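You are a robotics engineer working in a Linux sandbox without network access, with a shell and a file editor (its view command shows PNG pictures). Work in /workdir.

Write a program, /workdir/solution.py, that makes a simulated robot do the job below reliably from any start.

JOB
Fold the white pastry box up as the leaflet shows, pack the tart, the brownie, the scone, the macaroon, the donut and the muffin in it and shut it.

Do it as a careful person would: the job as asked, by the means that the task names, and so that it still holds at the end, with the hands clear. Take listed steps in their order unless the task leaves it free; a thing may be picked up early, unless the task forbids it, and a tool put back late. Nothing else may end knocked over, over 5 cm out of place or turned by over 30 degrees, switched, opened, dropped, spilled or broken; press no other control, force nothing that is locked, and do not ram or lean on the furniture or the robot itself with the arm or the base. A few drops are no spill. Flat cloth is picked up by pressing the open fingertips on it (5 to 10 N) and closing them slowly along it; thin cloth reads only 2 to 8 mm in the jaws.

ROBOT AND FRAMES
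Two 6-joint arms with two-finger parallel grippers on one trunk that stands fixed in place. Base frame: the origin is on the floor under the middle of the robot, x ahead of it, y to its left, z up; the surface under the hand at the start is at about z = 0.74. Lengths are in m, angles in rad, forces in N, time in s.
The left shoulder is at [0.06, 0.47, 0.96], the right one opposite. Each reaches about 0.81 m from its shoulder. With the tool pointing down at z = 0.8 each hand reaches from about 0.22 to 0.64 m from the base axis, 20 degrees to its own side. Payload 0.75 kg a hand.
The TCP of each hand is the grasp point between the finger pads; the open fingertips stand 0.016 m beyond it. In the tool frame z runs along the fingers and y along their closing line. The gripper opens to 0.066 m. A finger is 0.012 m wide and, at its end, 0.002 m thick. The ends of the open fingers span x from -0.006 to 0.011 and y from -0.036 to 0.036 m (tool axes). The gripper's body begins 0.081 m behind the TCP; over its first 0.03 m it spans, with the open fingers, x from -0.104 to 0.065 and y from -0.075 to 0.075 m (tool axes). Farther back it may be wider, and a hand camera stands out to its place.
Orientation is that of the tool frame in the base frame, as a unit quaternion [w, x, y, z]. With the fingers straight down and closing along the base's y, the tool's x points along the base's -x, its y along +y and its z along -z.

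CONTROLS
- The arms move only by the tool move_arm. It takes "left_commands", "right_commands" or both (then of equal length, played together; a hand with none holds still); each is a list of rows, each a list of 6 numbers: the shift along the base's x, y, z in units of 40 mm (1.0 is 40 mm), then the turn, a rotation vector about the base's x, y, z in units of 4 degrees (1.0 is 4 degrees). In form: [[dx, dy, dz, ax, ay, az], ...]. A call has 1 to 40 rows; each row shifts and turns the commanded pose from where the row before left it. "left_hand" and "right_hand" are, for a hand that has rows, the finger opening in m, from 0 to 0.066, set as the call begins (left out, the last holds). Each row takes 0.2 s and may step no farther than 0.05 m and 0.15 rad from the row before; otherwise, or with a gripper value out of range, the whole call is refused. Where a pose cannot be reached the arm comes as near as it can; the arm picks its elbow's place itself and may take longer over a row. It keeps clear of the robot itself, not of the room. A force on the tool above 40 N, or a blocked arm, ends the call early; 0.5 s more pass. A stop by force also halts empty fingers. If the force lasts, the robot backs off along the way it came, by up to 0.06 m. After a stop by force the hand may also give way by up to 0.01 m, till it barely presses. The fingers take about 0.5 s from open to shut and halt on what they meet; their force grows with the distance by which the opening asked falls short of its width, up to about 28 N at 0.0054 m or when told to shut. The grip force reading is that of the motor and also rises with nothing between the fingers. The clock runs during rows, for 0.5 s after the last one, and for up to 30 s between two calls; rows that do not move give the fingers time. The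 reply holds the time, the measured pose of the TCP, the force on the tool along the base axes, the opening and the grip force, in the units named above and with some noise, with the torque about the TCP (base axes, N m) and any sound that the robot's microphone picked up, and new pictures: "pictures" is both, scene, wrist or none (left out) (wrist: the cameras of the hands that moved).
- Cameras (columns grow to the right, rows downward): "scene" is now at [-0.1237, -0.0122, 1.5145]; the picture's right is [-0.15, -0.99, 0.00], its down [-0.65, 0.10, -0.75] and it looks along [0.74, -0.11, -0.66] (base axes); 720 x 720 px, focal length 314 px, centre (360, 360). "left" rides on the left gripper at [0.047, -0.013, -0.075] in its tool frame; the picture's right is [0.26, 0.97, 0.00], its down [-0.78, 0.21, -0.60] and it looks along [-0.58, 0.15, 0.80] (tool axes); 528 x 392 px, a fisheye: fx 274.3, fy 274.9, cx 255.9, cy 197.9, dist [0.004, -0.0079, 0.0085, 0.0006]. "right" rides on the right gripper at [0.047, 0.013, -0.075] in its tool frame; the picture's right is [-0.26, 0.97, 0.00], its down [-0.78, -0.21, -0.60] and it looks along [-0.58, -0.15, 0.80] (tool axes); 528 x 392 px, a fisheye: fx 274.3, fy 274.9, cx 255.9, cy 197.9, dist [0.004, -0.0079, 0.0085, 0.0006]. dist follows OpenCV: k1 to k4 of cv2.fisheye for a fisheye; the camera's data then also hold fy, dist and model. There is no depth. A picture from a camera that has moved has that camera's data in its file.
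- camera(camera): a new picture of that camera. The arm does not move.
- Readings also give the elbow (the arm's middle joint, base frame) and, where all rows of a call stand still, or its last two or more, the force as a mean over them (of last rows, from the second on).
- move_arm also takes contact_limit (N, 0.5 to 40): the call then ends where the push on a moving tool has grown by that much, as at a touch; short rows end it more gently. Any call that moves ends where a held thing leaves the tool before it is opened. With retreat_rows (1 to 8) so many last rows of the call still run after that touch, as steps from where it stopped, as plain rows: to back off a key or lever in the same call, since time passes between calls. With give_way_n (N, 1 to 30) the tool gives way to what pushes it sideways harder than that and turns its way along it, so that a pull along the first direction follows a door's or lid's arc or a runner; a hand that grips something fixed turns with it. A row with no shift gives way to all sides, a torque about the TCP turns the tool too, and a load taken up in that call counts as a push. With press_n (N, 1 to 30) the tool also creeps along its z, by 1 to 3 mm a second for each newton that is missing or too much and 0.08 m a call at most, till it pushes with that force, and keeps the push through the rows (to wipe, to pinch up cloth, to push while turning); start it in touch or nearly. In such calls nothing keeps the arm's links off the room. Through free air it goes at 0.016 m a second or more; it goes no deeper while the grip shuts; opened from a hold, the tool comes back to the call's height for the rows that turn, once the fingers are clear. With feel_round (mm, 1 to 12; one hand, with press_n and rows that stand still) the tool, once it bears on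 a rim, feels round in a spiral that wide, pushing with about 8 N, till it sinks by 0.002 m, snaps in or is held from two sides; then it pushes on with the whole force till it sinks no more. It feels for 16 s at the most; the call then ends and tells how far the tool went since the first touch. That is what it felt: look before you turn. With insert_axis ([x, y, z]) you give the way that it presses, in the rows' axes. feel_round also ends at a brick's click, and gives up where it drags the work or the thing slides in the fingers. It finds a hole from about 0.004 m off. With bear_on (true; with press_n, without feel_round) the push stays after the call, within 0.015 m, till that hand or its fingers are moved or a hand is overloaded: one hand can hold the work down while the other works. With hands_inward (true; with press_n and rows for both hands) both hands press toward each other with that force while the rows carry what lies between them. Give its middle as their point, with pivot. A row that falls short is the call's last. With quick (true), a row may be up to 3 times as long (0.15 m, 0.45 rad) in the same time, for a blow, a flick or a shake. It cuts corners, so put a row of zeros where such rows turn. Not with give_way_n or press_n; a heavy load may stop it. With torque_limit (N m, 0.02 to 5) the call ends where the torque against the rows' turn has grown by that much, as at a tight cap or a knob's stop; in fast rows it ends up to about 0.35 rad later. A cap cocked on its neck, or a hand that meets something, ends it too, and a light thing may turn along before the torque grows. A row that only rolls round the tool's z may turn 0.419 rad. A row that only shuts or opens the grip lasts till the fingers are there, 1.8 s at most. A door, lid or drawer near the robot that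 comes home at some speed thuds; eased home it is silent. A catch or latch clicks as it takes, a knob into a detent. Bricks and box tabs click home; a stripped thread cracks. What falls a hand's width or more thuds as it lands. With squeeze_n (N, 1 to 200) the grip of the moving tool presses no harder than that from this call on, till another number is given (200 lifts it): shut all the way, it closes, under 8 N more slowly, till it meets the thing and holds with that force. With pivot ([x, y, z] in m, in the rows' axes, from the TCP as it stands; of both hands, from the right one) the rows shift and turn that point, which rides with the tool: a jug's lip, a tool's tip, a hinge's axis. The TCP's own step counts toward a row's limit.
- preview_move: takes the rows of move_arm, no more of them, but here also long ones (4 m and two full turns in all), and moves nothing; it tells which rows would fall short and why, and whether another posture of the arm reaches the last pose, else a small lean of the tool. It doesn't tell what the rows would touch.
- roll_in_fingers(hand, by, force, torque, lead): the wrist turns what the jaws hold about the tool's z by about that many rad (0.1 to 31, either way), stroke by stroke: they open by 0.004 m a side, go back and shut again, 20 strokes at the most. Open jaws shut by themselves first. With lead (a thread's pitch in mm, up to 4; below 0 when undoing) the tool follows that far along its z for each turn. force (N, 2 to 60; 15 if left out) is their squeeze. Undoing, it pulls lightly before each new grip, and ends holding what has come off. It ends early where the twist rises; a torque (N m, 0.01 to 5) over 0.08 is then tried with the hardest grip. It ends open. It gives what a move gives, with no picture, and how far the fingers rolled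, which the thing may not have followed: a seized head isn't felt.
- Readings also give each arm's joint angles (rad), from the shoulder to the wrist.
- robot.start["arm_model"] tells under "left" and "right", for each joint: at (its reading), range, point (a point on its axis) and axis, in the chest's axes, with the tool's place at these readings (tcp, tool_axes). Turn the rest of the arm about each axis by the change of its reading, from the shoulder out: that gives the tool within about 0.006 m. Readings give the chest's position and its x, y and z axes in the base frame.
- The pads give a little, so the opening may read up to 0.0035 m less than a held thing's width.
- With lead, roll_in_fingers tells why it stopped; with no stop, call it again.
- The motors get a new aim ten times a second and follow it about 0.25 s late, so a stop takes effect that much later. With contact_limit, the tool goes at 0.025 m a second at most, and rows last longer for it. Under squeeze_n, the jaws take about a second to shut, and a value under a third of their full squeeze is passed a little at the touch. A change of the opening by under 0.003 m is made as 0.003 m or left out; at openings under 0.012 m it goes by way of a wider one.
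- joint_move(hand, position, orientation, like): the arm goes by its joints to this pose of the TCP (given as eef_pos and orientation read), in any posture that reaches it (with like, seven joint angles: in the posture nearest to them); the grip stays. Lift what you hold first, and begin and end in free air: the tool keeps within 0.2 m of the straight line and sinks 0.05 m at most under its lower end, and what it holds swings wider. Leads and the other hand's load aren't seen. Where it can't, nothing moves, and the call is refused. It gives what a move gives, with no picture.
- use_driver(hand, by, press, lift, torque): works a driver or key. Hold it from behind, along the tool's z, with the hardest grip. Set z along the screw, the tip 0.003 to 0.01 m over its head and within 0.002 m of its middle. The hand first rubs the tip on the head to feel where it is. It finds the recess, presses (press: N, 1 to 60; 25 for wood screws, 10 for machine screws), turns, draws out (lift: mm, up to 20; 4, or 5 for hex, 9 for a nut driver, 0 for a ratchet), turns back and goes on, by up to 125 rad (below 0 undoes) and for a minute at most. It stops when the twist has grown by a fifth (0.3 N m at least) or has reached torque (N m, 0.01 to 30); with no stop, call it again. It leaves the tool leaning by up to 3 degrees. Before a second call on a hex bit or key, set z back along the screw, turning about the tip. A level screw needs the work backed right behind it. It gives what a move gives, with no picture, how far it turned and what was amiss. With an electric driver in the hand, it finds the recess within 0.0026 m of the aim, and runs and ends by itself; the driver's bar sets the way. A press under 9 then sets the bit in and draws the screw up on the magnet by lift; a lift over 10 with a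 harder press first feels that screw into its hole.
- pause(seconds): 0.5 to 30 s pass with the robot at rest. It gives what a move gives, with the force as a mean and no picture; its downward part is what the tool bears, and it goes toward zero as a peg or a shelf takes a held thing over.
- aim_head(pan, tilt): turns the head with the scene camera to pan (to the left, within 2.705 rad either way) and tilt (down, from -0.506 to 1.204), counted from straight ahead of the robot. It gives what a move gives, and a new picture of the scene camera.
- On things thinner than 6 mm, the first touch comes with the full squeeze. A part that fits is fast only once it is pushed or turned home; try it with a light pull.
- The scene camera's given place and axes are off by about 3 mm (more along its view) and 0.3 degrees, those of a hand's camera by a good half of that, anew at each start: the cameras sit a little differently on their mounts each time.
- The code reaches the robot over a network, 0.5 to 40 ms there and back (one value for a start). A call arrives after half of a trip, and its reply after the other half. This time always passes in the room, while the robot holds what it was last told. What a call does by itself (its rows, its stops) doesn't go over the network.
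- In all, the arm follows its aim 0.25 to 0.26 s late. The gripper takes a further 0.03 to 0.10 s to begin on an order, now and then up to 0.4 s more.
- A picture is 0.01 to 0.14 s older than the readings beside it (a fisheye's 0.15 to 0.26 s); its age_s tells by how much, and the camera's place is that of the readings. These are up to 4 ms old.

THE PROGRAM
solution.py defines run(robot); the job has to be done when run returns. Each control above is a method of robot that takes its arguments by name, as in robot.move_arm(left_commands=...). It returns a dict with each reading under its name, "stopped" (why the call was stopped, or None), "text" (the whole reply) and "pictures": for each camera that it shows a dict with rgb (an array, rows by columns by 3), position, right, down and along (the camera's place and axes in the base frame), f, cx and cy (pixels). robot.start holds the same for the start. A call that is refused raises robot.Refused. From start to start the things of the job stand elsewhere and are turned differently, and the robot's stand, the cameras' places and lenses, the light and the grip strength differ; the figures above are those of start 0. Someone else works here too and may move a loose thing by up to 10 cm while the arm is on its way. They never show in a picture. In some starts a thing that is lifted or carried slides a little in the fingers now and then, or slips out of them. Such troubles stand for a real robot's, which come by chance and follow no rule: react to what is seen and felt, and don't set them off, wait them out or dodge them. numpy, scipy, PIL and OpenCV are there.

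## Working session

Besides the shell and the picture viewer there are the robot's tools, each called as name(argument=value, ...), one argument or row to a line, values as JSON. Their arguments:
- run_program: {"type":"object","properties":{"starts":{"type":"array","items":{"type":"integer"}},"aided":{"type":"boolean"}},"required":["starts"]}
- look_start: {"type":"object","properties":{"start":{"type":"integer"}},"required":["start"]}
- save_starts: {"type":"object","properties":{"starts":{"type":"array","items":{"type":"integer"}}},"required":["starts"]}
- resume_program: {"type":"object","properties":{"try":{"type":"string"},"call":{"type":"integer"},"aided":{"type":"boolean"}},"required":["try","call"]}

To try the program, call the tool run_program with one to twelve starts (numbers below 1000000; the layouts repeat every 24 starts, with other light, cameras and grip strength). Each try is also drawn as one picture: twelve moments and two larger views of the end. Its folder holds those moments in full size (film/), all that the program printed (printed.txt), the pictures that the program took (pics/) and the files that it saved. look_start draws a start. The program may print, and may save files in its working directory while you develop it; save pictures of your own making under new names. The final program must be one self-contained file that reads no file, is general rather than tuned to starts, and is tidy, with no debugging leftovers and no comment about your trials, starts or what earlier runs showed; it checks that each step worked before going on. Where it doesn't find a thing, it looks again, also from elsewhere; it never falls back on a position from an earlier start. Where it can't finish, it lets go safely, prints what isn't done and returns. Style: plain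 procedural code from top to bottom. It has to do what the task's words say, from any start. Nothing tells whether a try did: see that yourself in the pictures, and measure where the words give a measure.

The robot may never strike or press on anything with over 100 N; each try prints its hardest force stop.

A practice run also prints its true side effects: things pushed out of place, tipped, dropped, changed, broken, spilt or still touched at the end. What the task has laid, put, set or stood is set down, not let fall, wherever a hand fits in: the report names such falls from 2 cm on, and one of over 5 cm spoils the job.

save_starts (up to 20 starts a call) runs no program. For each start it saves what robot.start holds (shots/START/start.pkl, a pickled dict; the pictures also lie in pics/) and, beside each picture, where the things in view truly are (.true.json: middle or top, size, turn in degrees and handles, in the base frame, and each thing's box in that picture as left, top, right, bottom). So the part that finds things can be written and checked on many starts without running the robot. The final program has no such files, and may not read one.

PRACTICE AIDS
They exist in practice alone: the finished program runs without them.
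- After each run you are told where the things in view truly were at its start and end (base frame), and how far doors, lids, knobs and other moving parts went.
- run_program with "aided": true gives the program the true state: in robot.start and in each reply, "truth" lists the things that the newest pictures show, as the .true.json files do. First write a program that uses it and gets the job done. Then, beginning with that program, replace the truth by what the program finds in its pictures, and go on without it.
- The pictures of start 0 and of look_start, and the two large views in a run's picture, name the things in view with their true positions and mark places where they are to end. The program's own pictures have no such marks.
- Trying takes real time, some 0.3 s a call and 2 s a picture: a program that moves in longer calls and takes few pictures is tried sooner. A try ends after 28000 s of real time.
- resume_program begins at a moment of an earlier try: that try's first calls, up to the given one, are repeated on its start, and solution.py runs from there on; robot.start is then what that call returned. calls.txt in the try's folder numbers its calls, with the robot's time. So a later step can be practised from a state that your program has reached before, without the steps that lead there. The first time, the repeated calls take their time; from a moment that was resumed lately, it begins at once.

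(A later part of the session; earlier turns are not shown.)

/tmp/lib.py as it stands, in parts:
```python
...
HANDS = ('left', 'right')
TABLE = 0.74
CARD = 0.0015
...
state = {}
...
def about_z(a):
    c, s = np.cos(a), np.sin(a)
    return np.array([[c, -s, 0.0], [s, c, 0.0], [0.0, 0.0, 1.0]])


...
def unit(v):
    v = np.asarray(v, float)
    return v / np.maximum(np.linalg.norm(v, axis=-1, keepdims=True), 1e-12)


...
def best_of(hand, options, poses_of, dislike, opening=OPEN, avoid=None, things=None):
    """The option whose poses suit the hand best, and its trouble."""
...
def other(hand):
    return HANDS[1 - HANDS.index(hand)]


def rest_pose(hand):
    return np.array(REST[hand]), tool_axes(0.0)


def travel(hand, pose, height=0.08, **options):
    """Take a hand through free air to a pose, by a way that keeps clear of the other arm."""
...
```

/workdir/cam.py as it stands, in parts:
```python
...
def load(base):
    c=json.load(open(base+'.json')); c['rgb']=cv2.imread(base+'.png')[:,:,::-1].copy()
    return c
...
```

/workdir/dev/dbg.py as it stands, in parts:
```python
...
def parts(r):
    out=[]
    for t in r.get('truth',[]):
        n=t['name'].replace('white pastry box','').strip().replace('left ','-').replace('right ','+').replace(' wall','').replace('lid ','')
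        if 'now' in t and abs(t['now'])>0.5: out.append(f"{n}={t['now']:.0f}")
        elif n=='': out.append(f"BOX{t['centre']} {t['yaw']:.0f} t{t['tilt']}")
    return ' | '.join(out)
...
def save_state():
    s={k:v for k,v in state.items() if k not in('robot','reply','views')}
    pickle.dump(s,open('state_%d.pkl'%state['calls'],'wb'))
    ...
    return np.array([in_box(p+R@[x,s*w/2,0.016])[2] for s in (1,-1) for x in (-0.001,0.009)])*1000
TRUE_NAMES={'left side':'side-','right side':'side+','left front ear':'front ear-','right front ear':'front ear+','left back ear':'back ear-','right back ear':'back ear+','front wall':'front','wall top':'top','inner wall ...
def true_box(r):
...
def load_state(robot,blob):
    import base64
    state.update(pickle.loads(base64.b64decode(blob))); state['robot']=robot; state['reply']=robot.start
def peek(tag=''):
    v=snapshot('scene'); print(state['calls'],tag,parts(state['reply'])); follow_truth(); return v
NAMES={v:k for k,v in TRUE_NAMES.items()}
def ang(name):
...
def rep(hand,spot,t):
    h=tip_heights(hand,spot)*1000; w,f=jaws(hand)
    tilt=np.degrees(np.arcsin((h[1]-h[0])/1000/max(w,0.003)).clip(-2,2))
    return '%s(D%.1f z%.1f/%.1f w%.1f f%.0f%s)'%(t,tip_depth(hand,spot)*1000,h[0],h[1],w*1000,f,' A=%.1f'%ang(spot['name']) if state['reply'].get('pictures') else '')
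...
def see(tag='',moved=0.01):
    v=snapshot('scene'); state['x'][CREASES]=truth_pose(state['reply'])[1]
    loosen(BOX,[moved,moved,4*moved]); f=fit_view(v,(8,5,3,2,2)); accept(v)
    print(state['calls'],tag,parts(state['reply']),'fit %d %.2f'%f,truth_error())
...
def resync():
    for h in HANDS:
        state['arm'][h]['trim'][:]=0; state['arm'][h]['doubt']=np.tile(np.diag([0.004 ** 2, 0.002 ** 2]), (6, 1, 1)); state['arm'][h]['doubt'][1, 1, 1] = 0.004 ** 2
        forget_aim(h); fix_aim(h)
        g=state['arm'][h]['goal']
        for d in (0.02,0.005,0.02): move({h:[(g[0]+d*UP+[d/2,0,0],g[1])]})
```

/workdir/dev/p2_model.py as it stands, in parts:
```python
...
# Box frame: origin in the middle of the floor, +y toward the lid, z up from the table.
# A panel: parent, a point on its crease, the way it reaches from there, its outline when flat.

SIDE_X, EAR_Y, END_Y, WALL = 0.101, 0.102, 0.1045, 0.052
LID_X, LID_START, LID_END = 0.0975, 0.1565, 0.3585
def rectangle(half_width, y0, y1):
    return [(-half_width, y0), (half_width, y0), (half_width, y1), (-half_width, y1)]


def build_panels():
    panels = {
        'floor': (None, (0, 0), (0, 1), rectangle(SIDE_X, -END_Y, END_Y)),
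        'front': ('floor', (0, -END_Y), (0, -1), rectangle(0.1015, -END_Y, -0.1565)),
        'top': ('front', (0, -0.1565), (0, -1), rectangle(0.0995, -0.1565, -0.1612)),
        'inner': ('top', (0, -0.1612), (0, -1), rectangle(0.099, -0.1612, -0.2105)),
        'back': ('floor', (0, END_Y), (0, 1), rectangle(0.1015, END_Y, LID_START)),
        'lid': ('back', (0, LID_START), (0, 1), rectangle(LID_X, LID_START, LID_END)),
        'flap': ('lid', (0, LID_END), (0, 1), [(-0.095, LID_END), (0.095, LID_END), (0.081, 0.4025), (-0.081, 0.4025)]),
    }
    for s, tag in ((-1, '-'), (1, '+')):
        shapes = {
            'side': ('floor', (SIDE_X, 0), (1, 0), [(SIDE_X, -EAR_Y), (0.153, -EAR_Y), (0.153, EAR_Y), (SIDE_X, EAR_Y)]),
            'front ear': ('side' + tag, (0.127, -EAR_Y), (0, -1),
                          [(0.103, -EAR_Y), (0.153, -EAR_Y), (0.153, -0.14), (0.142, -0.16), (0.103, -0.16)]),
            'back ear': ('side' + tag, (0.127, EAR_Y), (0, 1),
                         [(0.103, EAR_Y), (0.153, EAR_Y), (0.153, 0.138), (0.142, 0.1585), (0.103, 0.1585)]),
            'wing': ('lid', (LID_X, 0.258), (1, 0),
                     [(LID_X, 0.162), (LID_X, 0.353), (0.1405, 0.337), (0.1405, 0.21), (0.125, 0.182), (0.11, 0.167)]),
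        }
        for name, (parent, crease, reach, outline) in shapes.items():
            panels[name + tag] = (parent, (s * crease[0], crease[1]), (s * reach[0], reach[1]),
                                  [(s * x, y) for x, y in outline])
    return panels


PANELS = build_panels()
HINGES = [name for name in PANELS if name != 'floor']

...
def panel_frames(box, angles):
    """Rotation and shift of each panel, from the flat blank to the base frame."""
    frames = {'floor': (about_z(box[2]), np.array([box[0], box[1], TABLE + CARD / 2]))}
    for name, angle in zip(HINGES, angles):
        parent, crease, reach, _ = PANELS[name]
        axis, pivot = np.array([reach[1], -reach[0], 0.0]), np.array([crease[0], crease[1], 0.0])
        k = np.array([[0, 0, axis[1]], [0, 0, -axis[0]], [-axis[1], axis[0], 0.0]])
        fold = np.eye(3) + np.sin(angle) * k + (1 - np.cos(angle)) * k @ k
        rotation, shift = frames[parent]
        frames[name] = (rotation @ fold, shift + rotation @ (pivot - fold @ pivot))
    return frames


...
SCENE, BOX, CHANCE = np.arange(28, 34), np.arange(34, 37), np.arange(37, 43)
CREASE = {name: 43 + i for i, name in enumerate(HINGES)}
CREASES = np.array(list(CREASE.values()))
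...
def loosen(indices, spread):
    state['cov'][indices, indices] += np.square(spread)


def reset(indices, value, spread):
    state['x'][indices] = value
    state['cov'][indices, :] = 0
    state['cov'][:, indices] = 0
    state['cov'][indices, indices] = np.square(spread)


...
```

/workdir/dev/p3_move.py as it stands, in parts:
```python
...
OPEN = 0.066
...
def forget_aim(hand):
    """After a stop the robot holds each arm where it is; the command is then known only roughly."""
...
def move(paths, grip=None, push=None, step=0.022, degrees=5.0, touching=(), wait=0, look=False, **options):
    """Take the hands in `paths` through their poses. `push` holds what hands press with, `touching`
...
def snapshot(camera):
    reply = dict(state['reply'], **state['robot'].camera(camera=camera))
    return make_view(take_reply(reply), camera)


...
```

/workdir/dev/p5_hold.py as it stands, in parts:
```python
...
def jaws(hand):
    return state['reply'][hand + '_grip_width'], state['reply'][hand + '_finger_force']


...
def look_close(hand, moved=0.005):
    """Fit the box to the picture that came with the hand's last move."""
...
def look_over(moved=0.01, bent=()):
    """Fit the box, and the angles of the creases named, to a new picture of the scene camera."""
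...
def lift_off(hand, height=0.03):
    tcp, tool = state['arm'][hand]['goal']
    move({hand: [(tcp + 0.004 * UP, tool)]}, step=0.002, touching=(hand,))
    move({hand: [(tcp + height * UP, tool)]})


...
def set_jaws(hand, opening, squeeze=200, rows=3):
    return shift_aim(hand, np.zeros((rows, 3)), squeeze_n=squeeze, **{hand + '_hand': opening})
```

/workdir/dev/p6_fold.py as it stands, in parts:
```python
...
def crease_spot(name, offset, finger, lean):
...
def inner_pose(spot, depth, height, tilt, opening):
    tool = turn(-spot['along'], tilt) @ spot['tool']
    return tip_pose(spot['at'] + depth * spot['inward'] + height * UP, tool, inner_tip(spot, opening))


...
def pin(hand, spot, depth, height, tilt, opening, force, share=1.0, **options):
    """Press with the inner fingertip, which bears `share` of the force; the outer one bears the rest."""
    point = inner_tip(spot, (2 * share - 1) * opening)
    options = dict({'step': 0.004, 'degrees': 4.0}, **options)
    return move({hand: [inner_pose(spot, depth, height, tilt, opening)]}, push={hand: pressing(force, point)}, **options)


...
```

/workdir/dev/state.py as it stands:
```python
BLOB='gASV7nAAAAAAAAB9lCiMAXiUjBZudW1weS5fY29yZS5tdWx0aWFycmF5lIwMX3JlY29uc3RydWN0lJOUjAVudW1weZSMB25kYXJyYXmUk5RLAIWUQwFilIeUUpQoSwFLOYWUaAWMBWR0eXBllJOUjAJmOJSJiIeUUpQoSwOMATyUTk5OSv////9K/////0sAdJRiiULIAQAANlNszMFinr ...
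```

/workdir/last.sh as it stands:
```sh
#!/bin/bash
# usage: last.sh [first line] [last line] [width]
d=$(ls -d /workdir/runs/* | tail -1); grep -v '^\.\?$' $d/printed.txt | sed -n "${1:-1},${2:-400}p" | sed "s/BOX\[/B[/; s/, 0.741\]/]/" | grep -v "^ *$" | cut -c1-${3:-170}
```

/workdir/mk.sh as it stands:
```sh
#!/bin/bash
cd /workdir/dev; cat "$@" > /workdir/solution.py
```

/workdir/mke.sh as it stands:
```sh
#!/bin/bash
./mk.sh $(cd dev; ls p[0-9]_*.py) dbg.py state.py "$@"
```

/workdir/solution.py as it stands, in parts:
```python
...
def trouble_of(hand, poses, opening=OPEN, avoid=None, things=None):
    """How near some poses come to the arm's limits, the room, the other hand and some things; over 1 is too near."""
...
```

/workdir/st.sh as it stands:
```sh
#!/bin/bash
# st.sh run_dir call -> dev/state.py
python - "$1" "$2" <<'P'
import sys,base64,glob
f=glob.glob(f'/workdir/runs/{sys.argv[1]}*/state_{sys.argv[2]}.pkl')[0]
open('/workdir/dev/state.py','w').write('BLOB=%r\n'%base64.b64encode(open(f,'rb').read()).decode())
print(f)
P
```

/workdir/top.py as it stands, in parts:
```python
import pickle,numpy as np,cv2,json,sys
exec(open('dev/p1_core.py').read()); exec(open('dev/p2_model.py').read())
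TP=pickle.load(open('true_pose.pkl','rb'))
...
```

```bash
cd /workdir
python - <<'P'
s=open('dev/p2_model.py').read()
s=s.replace("'floor': (None, (0, 0), (0, 1), rectangle(SIDE_X, -END_Y, END_Y)),","'floor': ('table', (0, -END_Y), (0, 1), rectangle(SIDE_X, -END_Y, END_Y)),")
s=s.replace("HINGES = [name for name in PANELS if name != 'floor']","HINGES = [name for name in PANELS if name != 'floor'] + ['floor']")
s=s.replace("""    frames = {'floor': (about_z(box[2]), np.array([box[0], box[1], TABLE + CARD / 2]))}
    for name, angle in zip(HINGES, angles):
        parent, crease, reach, _ = PANELS[name]
""","""    frames, table = {}, (about_z(box[2]), np.array([box[0], box[1], TABLE + CARD / 2]))
    for name, (parent, crease, reach, _) in PANELS.items():
        angle = angles[HINGES.index(name)]
""")
s=s.replace("        rotation, shift = frames[parent]\n","        rotation, shift = frames.get(parent, table)\n")
s=s.replace("# A panel: parent, a point on its crease, the way it reaches from there, its outline when flat.","# A panel: parent, a point on its crease, the way it reaches from there, its outline when flat.\n# The floor's own angle is the pitch of the box about its front edge.")
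open('dev/p2_model.py','w').write(s)
s=open('dev/dbg.py').read()
s=s.replace("state['robot']=robot; state['reply']=robot.start\n","state['robot']=robot; state['reply']=robot.start\n    if len(state['x'])<43+len(HINGES):\n        state['x']=np.r_[state['x'],0]; state['cov']=np.pad(state['cov'],(0,1)); state['cov'][-1,-1]=0.002**2\n")
s=s.replace("'lid flap':'flap'}","'lid flap':'flap'}")
open('dev/dbg.py','w').write(s)
P
cat > dev/p7_lid.py <<'E'
# ---------------------------------------------------------------- the lid

def frame_of(name, **degrees):
    """A panel's frame, with some creases at other angles than they have now."""
    angles = state['x'][CREASES].copy()
    for crease, angle in degrees.items():
        angles[HINGES.index(crease)] = np.radians(angle)
    return panel_frames(state['x'][BOX], angles)[name]


def grasp_pose(frame, point, way, flip):
    """The jaws hold a panel by its faces; `point` is the TCP and `way` the fingers' direction on the flat blank."""
    rotation, shift = frame
    along, across = rotation @ unit([*way, 0]), flip * rotation[:, 2]
    return rotation @ np.array(point) + shift, np.column_stack([np.cross(across, along), across, along])


def front_grasp(offset, flip, lean, pitch=0, height=0.036):
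    way = np.sin(np.radians(lean)), np.cos(np.radians(lean))
    return grasp_pose(frame_of('front', floor=pitch), (offset, -END_Y - height, 0.0023), way, flip)


def pitch_box(pitch):
    option, trouble = best_of('right', product((0.0, -0.03, -0.06), (1, -1), range(-40, 41, 10)),
                              lambda *o: [front_grasp(*o, p) for p in (0, pitch)],
                              lambda offset, flip, lean: (offset / 0.15) ** 2 + (lean / 60) ** 2, 0.01)
    print('pitch',option,trouble)
    travel('right', front_grasp(*option, 0, 0.085), grip={'right': 0.03}, squeeze_n=200, look=True)
    look_close('right')
    move({'right': [front_grasp(*option)]}, step=0.01)
    set_jaws('right', 0.0, 200, 4)
    print('  grasp',jaws('right'))
    move({'right': [front_grasp(*option, p) for p in np.linspace(0, pitch, 7)[1:]]}, touching=('right',), wait=1)
    reset([CREASE['floor']], np.radians(pitch), 0.05)
    return option


def wing_grasp(name, flip, angle, back=0.0):
    side = PANELS[name][2][0]
    return grasp_pose(frame_of(name, **{name: angle}), (side * (LID_X + 0.031), 0.342 + back, 0.0), (0, -1), flip)


def spin_wing(name, most=125):
    option, trouble = best_of('left', [(1,), (-1,)], lambda flip: [wing_grasp(name, flip, angle) for angle in (0, 45, 90, most)],
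                              lambda flip: 0.0, 0.01)
    print('wing',name,option,trouble)
    travel('left', wing_grasp(name, *option, 0, 0.06), height=0.26, grip={'left': 0.05}, squeeze_n=200, look=True)
    loosen([CREASE['floor'], CREASE['back']], 0.03)
    look_close('left', 0.01)
    move({'left': [wing_grasp(name, *option, 0)]}, step=0.01)
    set_jaws('left', 0.0, 200, 4)
    print('  grasp',jaws('left'))
    move({'left': [wing_grasp(name, *option, angle) for angle in np.linspace(0, most, 17)[1:]]}, degrees=8.2, touching=('left',), wait=1, look=True)
    print('  end',jaws('left'),parts(state['reply'])); snapshot('scene'); print(parts(state['reply']))
    move({'left': [wing_grasp(name, *option, angle) for angle in np.linspace(most, 70, 8)[1:]]}, degrees=8.2, touching=('left',))
    set_jaws('left', 0.025)
    move({'left': [wing_grasp(name, *option, 70, 0.1)]})
    state['x'][CREASE[name]] = np.radians(68)


def flap_grasp(flip, angle, back=0.0):
    return grasp_pose(frame_of('flap', flap=angle), (0.0, 0.402 + back, 0.0), (0, -1), flip)


def swing_flap(most=135):
    option, trouble = best_of('left', [(1,), (-1,)], lambda flip: [flap_grasp(flip, angle) for angle in (0, 45, 90, most)],
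                              lambda flip: 0.0, 0.01)
    print('flap',option,trouble)
    travel('left', flap_grasp(*option, 0, 0.04), height=0.26, grip={'left': 0.05}, squeeze_n=200, look=True)
    loosen([CREASE['floor'], CREASE['back']], 0.03)
    look_close('left', 0.01)
    move({'left': [flap_grasp(*option, 0)]}, step=0.01)
    set_jaws('left', 0.0, 200, 4)
    print('  grasp',jaws('left'))
    move({'left': [flap_grasp(*option, angle) for angle in np.linspace(0, most, 24)[1:]]}, degrees=8.2, touching=('left',), wait=1, look=True)
    print('  end',jaws('left'),parts(state['reply'])); snapshot('scene'); print(parts(state['reply']))
    move({'left': [flap_grasp(*option, angle) for angle in np.linspace(most, 75, 10)[1:]]}, degrees=8.2, touching=('left',))
    set_jaws('left', 0.025)
    move({'left': [flap_grasp(*option, 75, 0.05)]})
    state['x'][CREASE['flap']] = np.radians(75)
E
./st.sh 058 262; cat > dev/e23.py <<'E'
def run(robot):
    load_state(robot,BLOB)
    for h in HANDS: forget_aim(h); lift_off(h,0.09)
    resync(); travel('left',rest_pose('left')); see(); save_state()
    option=pitch_box(20); look_over(0.01,('floor','back'))
    save_state()
    for n in ('wing-','wing+'): spin_wing(n); look_over(0.01,('floor','back',n))
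    swing_flap(); look_over(0.01,('floor','back','flap'))
    move({'right': [front_grasp(*option, p) for p in np.linspace(20, 0, 7)[1:]]}, touching=('right',), wait=1)
    reset([CREASE['floor']], 0, 0.002); reset([CREASE['back']], 0, 0.002); look_over(); save_state()
    print(' '*3500)
E
./mke.sh e23.py
```

```text
/workdir/runs/058_start5/state_262.pkl
```

resume_program(
  try="058_start5",
  call=262,
  aided=true,
)

```text
start 5: the program crashed; ended at 512 s after 29 calls; force stops 0; side effects: tart box front is still touched; tart box inner is still touched; picture: runs/059_start5/film.png
truly, at the start (base frame, m): white pastry box middle [0.415, 0.226, 0.741], turned -4.0 degrees; tart middle [0.314, -0.241, 0.751], turned -155.0 degrees; white pastry box inside top [0.415, 0.227, 0.742], turned -4.0 degrees; brownie middle [0.333, -0.323, 0.751], turned -35.0 degrees; scone middle [0.337, -0.135, 0.753], turned -80.0 degrees; macaroon middle [0.547, -0.065, 0.754], turned -7.0 degrees; donut middle [0.428, -0.306, 0.75], turned 150.0 degrees; muffin middle [0.493, -0.182, 0.755], turned 65.0 degrees; white pastry box left front ear middle [0.28, 0.103, 0.741], turned to -0.0 degrees (shut 90.0, open 0.0); white pastry box front wall middle [0.406, 0.095, 0.741], turned to -0.0 degrees (shut 90.0, open 0.0); white pastry box wall top middle [0.405, 0.067, 0.741], turned to -0.0 degrees (shut 90.0, open 0.0); white pastry box inner wall middle [0.403, 0.039, 0.741], turned to -0.0 degrees (shut 90.0, open 0.0); white pastry box left side middle [0.288, 0.234, 0.741], turned to 0.0 degrees (shut 90.0, open 0.0); white pastry box right front ear middle [0.533, 0.086, 0.741], turned to -0.0 degrees (shut 90.0, open 0.0); white pastry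 box right side middle [0.542, 0.217, 0.741], turned to 0.0 degrees (shut 90.0, open 0.0); white pastry box left back ear middle [0.298, 0.364, 0.741], turned to 0.0 degrees (shut 90.0, open 0.0)
truly, at the end (base frame, m): white pastry box middle [0.414, 0.145, 0.78], turned -6.0 degrees; tart middle [0.314, -0.241, 0.751], turned -155.0 degrees; white pastry box inside top [0.414, 0.146, 0.781], turned -6.0 degrees; brownie middle [0.333, -0.323, 0.751], turned -35.0 degrees; scone middle [0.337, -0.135, 0.753], turned -80.0 degrees; macaroon middle [0.547, -0.065, 0.754], turned -7.0 degrees; donut middle [0.428, -0.306, 0.75], turned 150.0 degrees; muffin middle [0.493, -0.182, 0.755], turned 65.0 degrees; white pastry box left front ear middle [0.332, 0.048, 0.77], turned to 89.6 degrees (shut 90.0, open 0.0); white pastry box inner wall middle [0.403, 0.043, 0.771], turned to 92.3 degrees (shut 90.0, open 0.0); white pastry box front wall middle [0.403, 0.038, 0.769], turned to 89.5 degrees (shut 90.0, open 0.0); white pastry box wall top middle [0.402, 0.032, 0.795], turned to 88.2 degrees (shut 90.0, open 0.0); white pastry box left side middle [0.313, 0.147, 0.805], turned to 90.4 degrees (shut 90.0, open 0.0); white pastry box right front ear middle [0.474, 0.034, 0.769], turned to 89.6 degrees (shut 90.0, open 0.0); white pastry box right side middle [0.513, 0.127, 0.804], turned to 90.8 degrees (shut 90.0, open 0.0); white pastry box left back ear middle [0.35, 0.246, 0.84], turned to 77.5 degrees (shut 90.0, open 0.0)
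truly, parts that move: white pastry box left front ear turns from 90 (shut) to 0 (open) degrees: -0 at the start, -0 to 89.6 on the way, 89.6 at the end; white pastry box front wall turns from 90 (shut) to 0 (open) degrees: -0 at the start, -0 to 90.4 on the way, 89.5 at the end; white pastry box wall top turns from 90 (shut) to 0 (open) degrees: -0 at the start, -0 to 88.7 on the way, 88.2 at the end; white pastry box inner wall turns from 90 (shut) to 0 (open) degrees: -0 at the start, -0 to 106.5 on the way, 92.3 at the end; white pastry box left side turns from 90 (shut) to 0 (open) degrees: 0 at the start, 0 to 90.4 on the way, 90.4 at the end; white pastry box right front ear turns from 90 (shut) to 0 (open) degrees: -0 at the start, -0 to 89.6 on the way, 89.6 at the end; white pastry box right side turns from 90 (shut) to 0 (open) degrees: 0 at the start, 0 to 91.4 on the way, 90.8 at the end; white pastry box left back ear turns from 90 (shut) to 0 (open) degrees: 0 at the start, 0 to 77.9 on the way, 77.5 at the end
276  BOX[0.413, 0.151, 0.741] -6 t0 | wall top=88 | front=90 | inner=91 | -side=90 | +side=91 | -back ear=78 | +back ear=78 fit 309 0.95 [-0.5  6.4  8.6]
pitch (-0.06, 1, 30) 0.6838669153578719
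   look 89 0.78 step [0.2 0.8 4.4] vs truth [-0.2  7.3 11.5]
  grasp (0.0054, 31.0)
281 over BOX[0.413, 0.146, 0.776] -6 t19 | -front ear=90 | inner=92 | front=90 | wall top=88 | -side=90 | +side=91 | -back ear=78 share 0.97 [411.9 158.2 -95.6] [-1.8  6.5  5.1] [19, -7]
wing wing- (-1,) 0.0
  !! 282 ['left hand out of reach, approached as far as the arm can: row 17 (row 17: joint 5 at its end (1 is at the shoulder); short by 0.005 m and 0.017 rad)']
   look 122 0.43 step [ 11.4 -39.6  21. ] vs truth [ 10.2 -30.1  23. ]
  grasp (0.0, 23.0)
  end (0.0, 22.8) BOX[0.413, 0.145, 0.778] -6 t19 | -front ear=90 | inner=92 | front=90 | wall top=88 | lid=-8 | -side=90
BOX[0.413, 0.145, 0.778] -6 t19 | -front ear=90 | inner=92 | front=90 | wall top=88 | lid=-8 | -side=90
290 over BOX[0.414, 0.145, 0.779] -6 t19 | -front ear=90 | inner=92 | front=90 | wall top=88 | flap=1 | -side=90 | +front ear=90 share 0.80 [414.7 158.1 -97.9] [0.  6.3 6.2] [20, -13, 68]
wing wing+ (1,) 1.4417408941510272
  !! 291 ['left hand out of reach, approached as far as the arm can: row 6 (row 6: joint 5 at its end (1 is at the shoulder); short by 0.031 m and 0.017 rad)']
Traceback (most recent call last):
  File "solution.py", line 1583, in run
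    for n in ('wing-','wing+'): spin_wing(n); look_over(0.01,('floor','back',n))
                                ~~~~~~~~~^^^
  File "solution.py", line 1409, in spin_wing
    look_close('left', 0.01)
    ~~~~~~~~~~^^^^^^^^^^^^^^
  File "solution.py", line 937, in look_close
    view = make_view(state['reply'], hand)
  File "solution.py", line 126, in make_view
    picture = reply['pictures'][camera]
              ~~~~~~~~~~~~~~~~~^^^^^^^^
KeyError: 'left'
```

```bash
cd /workdir && ./last.sh 1 60 230
```

```text
276  B[0.413, 0.151] -6 t0 | wall top=88 | front=90 | inner=91 | -side=90 | +side=91 | -back ear=78 | +back ear=78 fit 309 0.95 [-0.5  6.4  8.6]
pitch (-0.06, 1, 30) 0.6838669153578719
   look 89 0.78 step [0.2 0.8 4.4] vs truth [-0.2  7.3 11.5]
  grasp (0.0054, 31.0)
281 over B[0.413, 0.146, 0.776] -6 t19 | -front ear=90 | inner=92 | front=90 | wall top=88 | -side=90 | +side=91 | -back ear=78 share 0.97 [411.9 158.2 -95.6] [-1.8  6.5  5.1] [19, -7]
wing wing- (-1,) 0.0
  !! 282 ['left hand out of reach, approached as far as the arm can: row 17 (row 17: joint 5 at its end (1 is at the shoulder); short by 0.005 m and 0.017 rad)']
   look 122 0.43 step [ 11.4 -39.6  21. ] vs truth [ 10.2 -30.1  23. ]
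  grasp (0.0, 23.0)
  end (0.0, 22.8) B[0.413, 0.145, 0.778] -6 t19 | -front ear=90 | inner=92 | front=90 | wall top=88 | lid=-8 | -side=90
B[0.413, 0.145, 0.778] -6 t19 | -front ear=90 | inner=92 | front=90 | wall top=88 | lid=-8 | -side=90
290 over B[0.414, 0.145, 0.779] -6 t19 | -front ear=90 | inner=92 | front=90 | wall top=88 | flap=1 | -side=90 | +front ear=90 share 0.80 [414.7 158.1 -97.9] [0.  6.3 6.2] [20, -13, 68]
wing wing+ (1,) 1.4417408941510272
  !! 291 ['left hand out of reach, approached as far as the arm can: row 6 (row 6: joint 5 at its end (1 is at the shoulder); short by 0.031 m and 0.017 rad)']
Traceback (most recent call last):
  File "solution.py", line 1583, in run
    for n in ('wing-','wing+'): spin_wing(n); look_over(0.01,('floor','back',n))
                                ~~~~~~~~~^^^
  File "solution.py", line 1409, in spin_wing
    look_close('left', 0.01)
    ~~~~~~~~~~^^^^^^^^^^^^^^
  File "solution.py", line 937, in look_close
    view = make_view(state['reply'], hand)
  File "solution.py", line 126, in make_view
    picture = reply['pictures'][camera]
              ~~~~~~~~~~~~~~~~~^^^^^^^^
KeyError: 'left'
```

```bash
cd /workdir && ls runs/059_start5/pics | grep png | tail -8; python - <<'P'
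from PIL import Image
import glob
fs=sorted(glob.glob('runs/059_start5/pics/*.png'))
L=[f for f in fs if 'left' in f][-2:]; S=[f for f in fs if 'scene' in f][-3:-1]
m=Image.new('RGB',(1056,392+400))
for i,f in enumerate(L): m.paste(Image.open(f),(528*i,0))
for i,f in enumerate(S): m.paste(Image.open(f).crop((0,120,528,520)),(528*i,392))
m.save('pics/m.png')
P
```

```text
315_scene.png
329_scene.png
330_right.png
334_scene.png
335_left.png
338_left.png
339_scene.png
343_scene.png
```

View /workdir/pics/m.png

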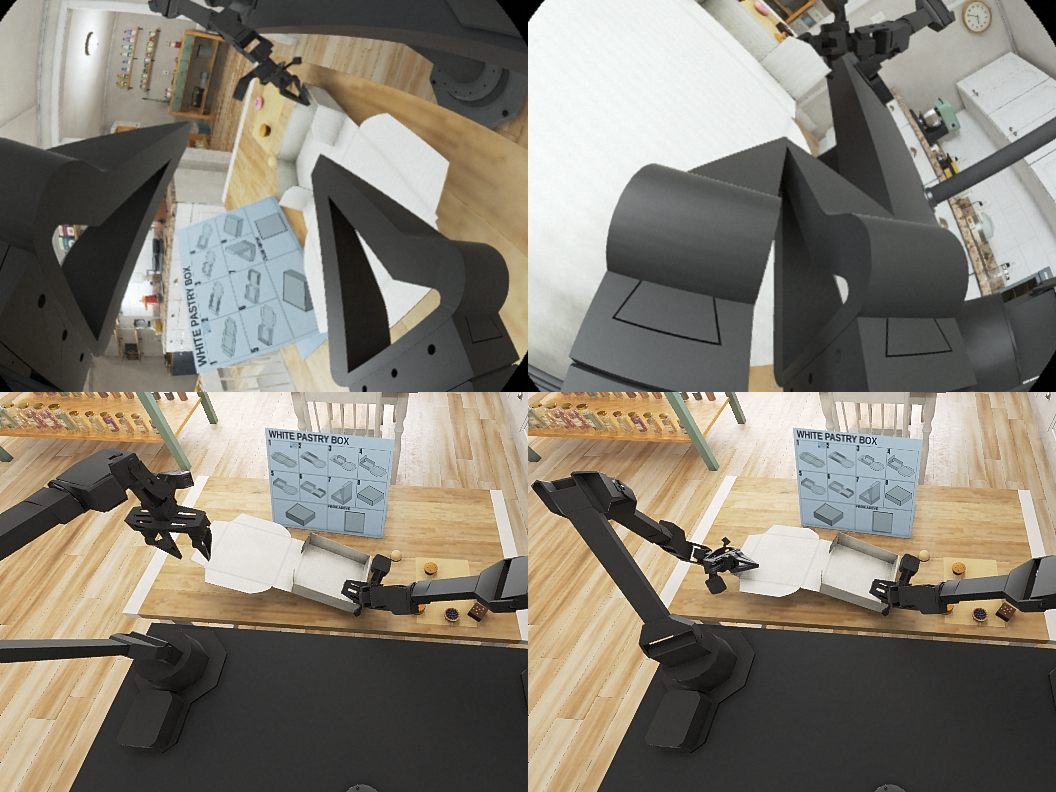

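```bash
cd /workdir && cat > /tmp/o1.py <<'E'
import pickle,base64,sys
exec(open('/workdir/solution.py').read())
state.update(pickle.load(open('/workdir/runs/059_start5/state_276.pkl','rb')))
print(np.round([state['arm'][h]['q'] for h in HANDS],2).tolist())
for fx,fy in ((0.40,0.05),(0.36,0.03)):
  for what in ('wing-','wing+','flap'):
    print(what,fx,fy)
    for pitch in (15,25,35,45):
        row=[]
        for yaw in range(-20,26,5):
            y=np.radians(yaw); state['x'][BOX]=[fx-np.sin(y)*END_Y,fy+np.cos(y)*END_Y,y]
            state['x'][CREASE['floor']]=np.radians(pitch); state['x'][CREASE['back']]=np.radians(-7)
            if what=='flap': f=lambda flip:[flap_grasp(flip,0,0.04)]+[flap_grasp(flip,a) for a in (0,45,90,135)]
            else: f=lambda flip:[wing_grasp(what,flip,0,0.06),wing_grasp(what,flip,70,0.08)]+[wing_grasp(what,flip,a) for a in (0,45,90,125)]
            row.append(min(trouble_of('left',f(fl),0.01) for fl in (1,-1)))
        print('  ',pitch,' '.join('%4.1f'%t for t in row))
E
python /tmp/o1.py; python -c "
import pickle
s=pickle.load(open('/workdir/shots/5/start.pkl','rb'))
print([ (j['range']) for j in s['arm_model']['left']['joints']] if 'joints' in s['arm_model']['left'] else s['arm_model']['left'])"
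```

```text
[[-0.15, -0.48, 2.17, -0.13, 1.45, -0.14], [1.16, 1.03, 0.72, -0.53, 1.33, -1.86]]
wing- 0.4 0.05
   15  1.6  1.2  0.8  0.5  0.3  1.8  2.8  2.8  2.8  2.8
   25  1.3  1.0  0.7  0.5  0.3  0.2  0.6  1.2  1.7  2.0
   35  1.1  0.9  0.7  0.5  0.4  0.5  0.6  1.1  1.5  2.6
   45  1.0  0.8  0.6  0.5  0.4  0.4  0.4  0.7  1.2  3.5
wing+ 0.4 0.05
   15  3.0  3.0  3.1  2.2  1.0  0.4  0.3  0.3  0.3  1.2
   25  2.6  2.2  2.0  0.8  0.5  0.3  0.2  0.1  0.0  0.2
   35  2.4  1.8  1.2  0.7  0.8  0.7  0.6  0.5  0.5  0.4
   45  2.3  1.8  1.3  0.8  0.3  0.3  0.3  0.3  0.2  0.1
flap 0.4 0.05
   15  3.0  3.0  1.2  0.8  0.5  0.2  0.0  0.9  2.2  2.6
   25  1.9  1.3  0.9  0.6  0.4  0.2  0.0  0.0  0.1  0.6
   35  1.8  1.1  0.8  0.5  0.5  0.7  0.9  1.1  1.3  1.4
   45  1.7  1.0  0.9  1.1  1.4  1.6  1.9  2.1  2.3  2.4
wing- 0.36 0.03
   15  1.2  0.9  0.6  0.3  1.5  2.6  2.8  2.8  2.8  2.8
   25  1.0  0.7  0.5  0.4  0.2  0.6  1.1  1.6  1.9  2.0
   35  0.9  0.7  0.6  0.5  0.5  0.6  1.0  1.5  2.5  2.9
   45  0.8  0.7  0.5  0.5  0.5  0.6  0.8  1.5  3.4  2.8
wing+ 0.36 0.03
   15  3.0  3.1  2.3  1.0  0.4  0.3  0.3  0.3  1.2  2.5
   25  2.2  2.0  0.8  0.5  0.3  0.2  0.1  0.0  0.1  0.7
   35  1.8  1.2  0.7  0.8  0.7  0.6  0.5  0.5  0.4  0.4
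   45  1.8  1.3  0.8  0.3  0.4  0.3  0.3  0.2  0.1  0.0
flap 0.36 0.03
   15  3.0  1.2  0.9  0.6  0.3  0.0  0.4  1.9  2.6  2.6
   25  1.4  1.0  0.7  0.4  0.2  0.0  0.0  0.1  0.5  1.0
   35  1.2  0.8  0.5  0.5  0.7  0.9  1.1  1.2  1.3  1.4
   45  1.1  0.8  1.1  1.4  1.6  1.8  2.0  2.2  2.4  2.5
{'at': [0.91455, 0.3468, 0.0, 1.13569, 0.00017, 1.67412, 0.91263], 'range': [[-3.05433, 3.05433], [-1.81514, 1.22173], [0.0, 0.0], [0.03491, 3.10669], [-3.05433, 3.05433], [-1.8326, 2.19911], [-3.05433, 3.05433]], 'point': [[0.06, 0.47, -0.048], [0.06, 0.47, 0.0], [0.06, 0.47, 0.0], [0.1564, 0.3449, 0.2619], [0.2779, 0.187, 0.2796], [0.3387, 0.1081, 0.2884], [0.3377, 0.1093, 0.1836]], 'axis': [[0.0, 0.0, -1.0], [0.7923, 0.6102, 0.0], [0.0, 0.0, 0.0], [0.7923, 0.6102, 0.0], [-0.6078, 0.7892, -0.0882], [0.7923, 0.6102, -0.0002], [0.0094, -0.0118, 0.9999]], 'slides': [False, False, False, False, False, False, False], 'tcp': [0.3369, 0.1105, 0.0887], 'tool_axes': [[-1.0, 0.0011, 0.0086], [0.0012, 0.9999, 0.0117], [-0.0086, 0.0118, -0.9999]]}
```

```bash
cd /workdir; python - <<'P'
s=open('dev/p7_lid.py').read()
s=s.replace("""    move({'right': [front_grasp(*option, p) for p in np.linspace(0, pitch, 7)[1:]]}, touching=('right',), wait=1)
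    reset([CREASE['floor']], np.radians(pitch), 0.05)
    return option
""","""    return option


def carry_box(hand, target, pitch):
    \"\"\"Move the box that a hand has grasped to another pose and pitch.\"\"\"
    rotation, shift = frame_of('floor')
    tcp, tool = state['arm'][hand]['goal']
    held = (rotation.T @ (tcp - shift), rotation.T @ tool)
    moved = np.r_[BOX, CREASE['floor']]
    start, poses = state['x'][moved].copy(), []
    for share in np.linspace(0.1, 1, 10):
        state['x'][moved] = start + share * (np.r_[target, np.radians(pitch)] - start)
        rotation, shift = frame_of('floor')
        poses.append((rotation @ held[0] + shift, rotation @ held[1]))
    move({hand: poses}, touching=(hand,), wait=1)
    reset([CREASE['floor']], np.radians(pitch), 0.05 if pitch else 0.002)
""")
s=s.replace("height=0.26","height=0.2")
open('dev/p7_lid.py','w').write(s)
P
./st.sh 059 276; cat > dev/e23.py <<'E'
def run(robot):
    load_state(robot,BLOB)
    option=pitch_box(25); carry_box('right',(0.388,0.152,0.07),25); look_over(0.01,('floor','back'))
    save_state()
    for n in ('wing-','wing+'): spin_wing(n); look_over(0.01,('floor','back',n))
    swing_flap(); look_over(0.01,('floor','back','flap')); save_state()
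    carry_box('right',(0.40,0.152,0.0),0); reset([CREASE['back']], 0, 0.002); look_over(); save_state()
    print(' '*3500)
E
./mke.sh e23.py
```

```text
/workdir/runs/059_start5/state_276.pkl
```

resume_program(
  try="059_start5",
  call=276,
  aided=true,
)

```text
start 5: the program ran to its end; ended at 546 s after 34 calls; force stops 0; side effects: tart box front is still touched; tart box inner is still touched; picture: runs/060_start5/film.png
truly, at the start (base frame, m): white pastry box middle [0.415, 0.226, 0.741], turned -4.0 degrees; tart middle [0.314, -0.241, 0.751], turned -155.0 degrees; white pastry box inside top [0.415, 0.227, 0.742], turned -4.0 degrees; brownie middle [0.333, -0.323, 0.751], turned -35.0 degrees; scone middle [0.337, -0.135, 0.753], turned -80.0 degrees; macaroon middle [0.547, -0.065, 0.754], turned -7.0 degrees; donut middle [0.428, -0.306, 0.75], turned 150.0 degrees; muffin middle [0.493, -0.182, 0.755], turned 65.0 degrees; white pastry box left front ear middle [0.28, 0.103, 0.741], turned to -0.0 degrees (shut 90.0, open 0.0); white pastry box front wall middle [0.406, 0.095, 0.741], turned to -0.0 degrees (shut 90.0, open 0.0); white pastry box wall top middle [0.405, 0.067, 0.741], turned to -0.0 degrees (shut 90.0, open 0.0); white pastry box inner wall middle [0.403, 0.039, 0.741], turned to -0.0 degrees (shut 90.0, open 0.0); white pastry box left side middle [0.288, 0.234, 0.741], turned to 0.0 degrees (shut 90.0, open 0.0); white pastry box right front ear middle [0.533, 0.086, 0.741], turned to -0.0 degrees (shut 90.0, open 0.0); white pastry box right side middle [0.542, 0.217, 0.741], turned to 0.0 degrees (shut 90.0, open 0.0); white pastry box left back ear middle [0.298, 0.364, 0.741], turned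 to 0.0 degrees (shut 90.0, open 0.0)
truly, at the end (base frame, m): white pastry box middle [0.394, 0.146, 0.744], turned 0.0 degrees; tart middle [0.314, -0.241, 0.751], turned -155.0 degrees; white pastry box inside top [0.394, 0.147, 0.745], turned 0.0 degrees; brownie middle [0.333, -0.323, 0.751], turned -35.0 degrees; scone middle [0.337, -0.135, 0.753], turned -80.0 degrees; macaroon middle [0.547, -0.065, 0.754], turned -7.0 degrees; donut middle [0.428, -0.306, 0.75], turned 150.0 degrees; muffin middle [0.493, -0.182, 0.755], turned 65.0 degrees; white pastry box left front ear middle [0.323, 0.043, 0.771], turned to 89.6 degrees (shut 90.0, open 0.0); white pastry box inner wall middle [0.395, 0.045, 0.77], turned to 92.6 degrees (shut 90.0, open 0.0); white pastry box wall top middle [0.395, 0.043, 0.796], turned to 87.9 degrees (shut 90.0, open 0.0); white pastry box front wall middle [0.395, 0.041, 0.77], turned to 89.5 degrees (shut 90.0, open 0.0); white pastry box left side middle [0.294, 0.145, 0.772], turned to 90.4 degrees (shut 90.0, open 0.0); white pastry box right side middle [0.495, 0.146, 0.767], turned to 90.8 degrees (shut 90.0, open 0.0); white pastry box left back ear middle [0.32, 0.253, 0.771], turned to 77.5 degrees (shut 90.0, open 0.0); white pastry box lid flap middle [0.392, 0.511, 0.764], turned to 71.1 degrees (shut 90.0, open 0.0)
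truly, parts that move: white pastry box left front ear turns from 90 (shut) to 0 (open) degrees: -0 at the start, -0 to 89.6 on the way, 89.6 at the end; white pastry box front wall turns from 90 (shut) to 0 (open) degrees: -0 at the start, -0 to 89.5 on the way, 89.5 at the end; white pastry box wall top turns from 90 (shut) to 0 (open) degrees: -0 at the start, -0 to 88.7 on the way, 87.9 at the end; white pastry box inner wall turns from 90 (shut) to 0 (open) degrees: -0 at the start, -0 to 93.4 on the way, 92.6 at the end; white pastry box left side turns from 90 (shut) to 0 (open) degrees: 0 at the start, 0 to 90.4 on the way, 90.4 at the end; white pastry box right front ear turns from 90 (shut) to 0 (open) degrees: -0 at the start, -0 to 89.6 on the way, 89.6 at the end; white pastry box right side turns from 90 (shut) to 0 (open) degrees: 0 at the start, 0 to 90.8 on the way, 90.8 at the end; white pastry box left back ear turns from 90 (shut) to 0 (open) degrees: 0 at the start, 0 to 77.5 on the way, 77.5 at the end
```

```bash
cd /workdir && ./last.sh 1 60 400 | sed -E 's/\| [-+]?(side|front ear|back ear|front|inner|wall top)=[0-9]+ //g'
```

```text
pitch (-0.06, 1, 30) 0.6838669153578719
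   look 83 0.77 step [-0.1  1.1  5.3] vs truth [-0.4  7.6 11. ]
  grasp (0.0054, 30.7)
281 over B[0.389, 0.137, 0.786] 4 t25 share 0.97 [387.2 153.5  60.1] [-1.1  6.5  1.6] [25, -7]
wing wing- (-1,) 0.0
   look 103 0.32 step [0. 0. 0.] vs truth [-1.2  6.8  2.6]
  grasp (0.0008, 30.9)
  end (0.0008, 30.7) B[0.387, 0.138, 0.786] 4 t24 | -wing=122 | flap=-14 | -side=90
B[0.387, 0.138, 0.786] 4 t24 | -wing=122 | flap=-14 | -side=90
290 over B[0.388, 0.138, 0.788] 3 t25 | flap=-1 | -wing=62 share 0.85 [392.2 154.2  46.4] [ 4.5  7.6 -9.3] [23, -5, 68]
wing wing+ (1,) 0.3139695424711201
   look 95 0.37 step [0. 0. 0.] vs truth [  4.4   7.7 -11.8]
  grasp (0.0011, 31.6)
  end (0.0008, 31.0) B[0.391, 0.137, 0.787] 2 t23 | +wing=125 | flap=-5 | lid=1
B[0.391, 0.137, 0.787] 2 t23 | +wing=125 | flap=-5 | lid=1
299 over B[0.389, 0.138, 0.791] 3 t25 | flap=-1 | +wing=64 share 0.90 [394.5 155.5  46.4] [ 5.9  8.3 -8.9] [24, -6, 75]
flap (-1,) 0.0
   look 63 0.33 step [0. 0. 0.] vs truth [  6.    8.8 -10.8]
  grasp (0.0011, 31.2)
  end (0.0008, 30.8) B[0.389, 0.137, 0.793] 4 t25 | flap=138 | lid=-3 | +wing=64
B[0.389, 0.137, 0.793] 4 t25 | flap=138 | lid=-3 | +wing=64
308 over B[0.39, 0.137, 0.794] 4 t26 | flap=71 | lid=-5 | +wing=64 share 0.90 [394.9 155.5  51. ] [ 5.1  8.8 -9.7] [25, -8, 73]
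310 over B[0.394, 0.146, 0.744] 0 t1 | flap=71 share 0.87 [395.  153.   -4.6] [  0.8   7.5 -10.7] []
```

```bash
cd /workdir; cat >> dev/p7_lid.py <<'E'


FLATTEN = ((5, 0.058), (10, 0.052), (16, 0.046), (22, 0.04), (25, 0.033), (25, 0.026), (25, 0.019), (25, 0.012))


def flatten(name):
    """Pin the lid with one fingertip and fold a wing or the flap flat onto it with the other."""
    def poses(*option):
        return [inner_pose(crease_spot(name, *option), 0.048, 0.0, tilt, opening) for tilt, opening in FLATTEN[::3]]

    option, trouble = best_of('left', product((0.0, 0.02, -0.02), (1, -1), (0, 10, -10, 20, -20)), poses,
                              lambda offset, finger, lean: (offset / 0.1) ** 2 + (lean / 30) ** 2, 0.04)
    print('flatten',name,option,trouble)
    travel('left', inner_pose(crease_spot(name, *option), 0.028, 0.06, 3, OPEN), grip={'left': OPEN}, squeeze_n=200, look=True)
    look_close('left')
    spot = crease_spot(name, *option)
    move({'left': [inner_pose(spot, 0.028, 0.015, 3, OPEN), inner_pose(spot, 0.048, 0.008, 3, OPEN)]}, step=0.01)
    pin('left', spot, 0.048, 0.001, 3, OPEN, 10, wait=1)
    print(rep('left',spot,'pin'))
    for tilt, opening in FLATTEN:
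        pin('left', spot, 0.048, 0.001, tilt, opening, 10, grip={'left': opening}, wait=1, look=True)
        print(rep('left',spot,''),end='')
    print()
    pin('left', spot, 0.048, 0.001, 20, 0.007, 14, grip={'left': 0.007}, wait=8, look=True)
    print(rep('left',spot,''))
    for tilt, opening in FLATTEN[-3::-2]:
        pin('left', spot, 0.048, 0.001, tilt, opening, 6, grip={'left': opening}, look=True)
        print(rep('left',spot,''),end='')
    print()
    move({'left': [inner_pose(spot, 0.044, 0.07, 0, OPEN)]}, grip={'left': OPEN}, look=True)
    print(rep('left',spot,''))
    state['x'][CREASE[name]] = np.radians(93)
E
./st.sh 060 310; cat > dev/e23.py <<'E'
def run(robot):
    load_state(robot,BLOB)
    set_jaws('right',0.03); lift_off('right',0.09); look_over()
    for n in ('wing-','wing+','flap'): flatten(n); look_over(0.01,(n,))
    save_state()
    print(' '*3500)
E
./mke.sh e23.py; cat > l2.sh <<'E'
#!/bin/bash
./last.sh ${1:-1} ${2:-400} 900 | sed -E 's/\| [-+]?(side|front ear|back ear|front|inner|wall top)=[0-9]+ //g' | cut -c1-${3:-200}
E
chmod +x l2.sh
```

```text
/workdir/runs/060_start5/state_310.pkl
```

resume_program(
  try="060_start5",
  call=310,
  aided=true,
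)

```text
start 5: the program ran to its end; ended at 627 s after 55 calls; force stops 0; side effects: none; picture: runs/061_start5/film.png
truly, at the start (base frame, m): white pastry box middle [0.415, 0.226, 0.741], turned -4.0 degrees; tart middle [0.314, -0.241, 0.751], turned -155.0 degrees; white pastry box inside top [0.415, 0.227, 0.742], turned -4.0 degrees; brownie middle [0.333, -0.323, 0.751], turned -35.0 degrees; scone middle [0.337, -0.135, 0.753], turned -80.0 degrees; macaroon middle [0.547, -0.065, 0.754], turned -7.0 degrees; donut middle [0.428, -0.306, 0.75], turned 150.0 degrees; muffin middle [0.493, -0.182, 0.755], turned 65.0 degrees; white pastry box left front ear middle [0.28, 0.103, 0.741], turned to -0.0 degrees (shut 90.0, open 0.0); white pastry box front wall middle [0.406, 0.095, 0.741], turned to -0.0 degrees (shut 90.0, open 0.0); white pastry box wall top middle [0.405, 0.067, 0.741], turned to -0.0 degrees (shut 90.0, open 0.0); white pastry box inner wall middle [0.403, 0.039, 0.741], turned to -0.0 degrees (shut 90.0, open 0.0); white pastry box left side middle [0.288, 0.234, 0.741], turned to 0.0 degrees (shut 90.0, open 0.0); white pastry box right front ear middle [0.533, 0.086, 0.741], turned to -0.0 degrees (shut 90.0, open 0.0); white pastry box right side middle [0.542, 0.217, 0.741], turned to 0.0 degrees (shut 90.0, open 0.0); white pastry box left back ear middle [0.298, 0.364, 0.741], turned to 0.0 degrees (shut 90.0, open 0.0)
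truly, at the end (base frame, m): white pastry box middle [0.403, 0.09, 0.741], turned 1.0 degrees; tart middle [0.314, -0.241, 0.751], turned -155.0 degrees; white pastry box inside top [0.403, 0.091, 0.742], turned 1.0 degrees; brownie middle [0.333, -0.323, 0.751], turned -35.0 degrees; scone middle [0.337, -0.135, 0.753], turned -80.0 degrees; macaroon middle [0.547, -0.065, 0.754], turned -7.0 degrees; donut middle [0.428, -0.306, 0.75], turned 150.0 degrees; muffin middle [0.493, -0.182, 0.755], turned 65.0 degrees; white pastry box lid flap middle [0.398, 0.456, 0.762], turned to 71.1 degrees (shut 90.0, open 0.0); white pastry box wall top middle [0.404, -0.012, 0.793], turned to 87.4 degrees (shut 90.0, open 0.0); white pastry box left side middle [0.302, 0.089, 0.767], turned to 90.4 degrees (shut 90.0, open 0.0); white pastry box inner wall middle [0.404, -0.009, 0.768], turned to 91.8 degrees (shut 90.0, open 0.0); white pastry box front wall middle [0.404, -0.015, 0.767], turned to 89.5 degrees (shut 90.0, open 0.0); white pastry box lid middle [0.399, 0.348, 0.741], turned to 0.0 degrees (shut 90.0, open 0.0); white pastry box left lid wing middle [0.292, 0.35, 0.76], turned to 61.5 degrees (shut 90.0, open 0.0); white pastry box right lid wing middle [0.506, 0.353, 0.76], turned to 63.4 degrees (shut 90.0, open 0.0)
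truly, parts that move: white pastry box left front ear turns from 90 (shut) to 0 (open) degrees: -0 at the start, -0 to 89.6 on the way, 89.6 at the end; white pastry box front wall turns from 90 (shut) to 0 (open) degrees: -0 at the start, -0 to 89.5 on the way, 89.5 at the end; white pastry box wall top turns from 90 (shut) to 0 (open) degrees: -0 at the start, -0 to 88.7 on the way, 87.4 at the end; white pastry box inner wall turns from 90 (shut) to 0 (open) degrees: -0 at the start, -0 to 93.4 on the way, 91.8 at the end; white pastry box left side turns from 90 (shut) to 0 (open) degrees: 0 at the start, 0 to 90.4 on the way, 90.4 at the end; white pastry box right front ear turns from 90 (shut) to 0 (open) degrees: -0 at the start, -0 to -0 on the way, -0 at the end; white pastry box right side turns from 90 (shut) to 0 (open) degrees: 0 at the start, 0 to 90.8 on the way, 90.8 at the end; white pastry box left back ear turns from 90 (shut) to 0 (open) degrees: 0 at the start, 0 to 77.5 on the way, 77.3 at the end
```

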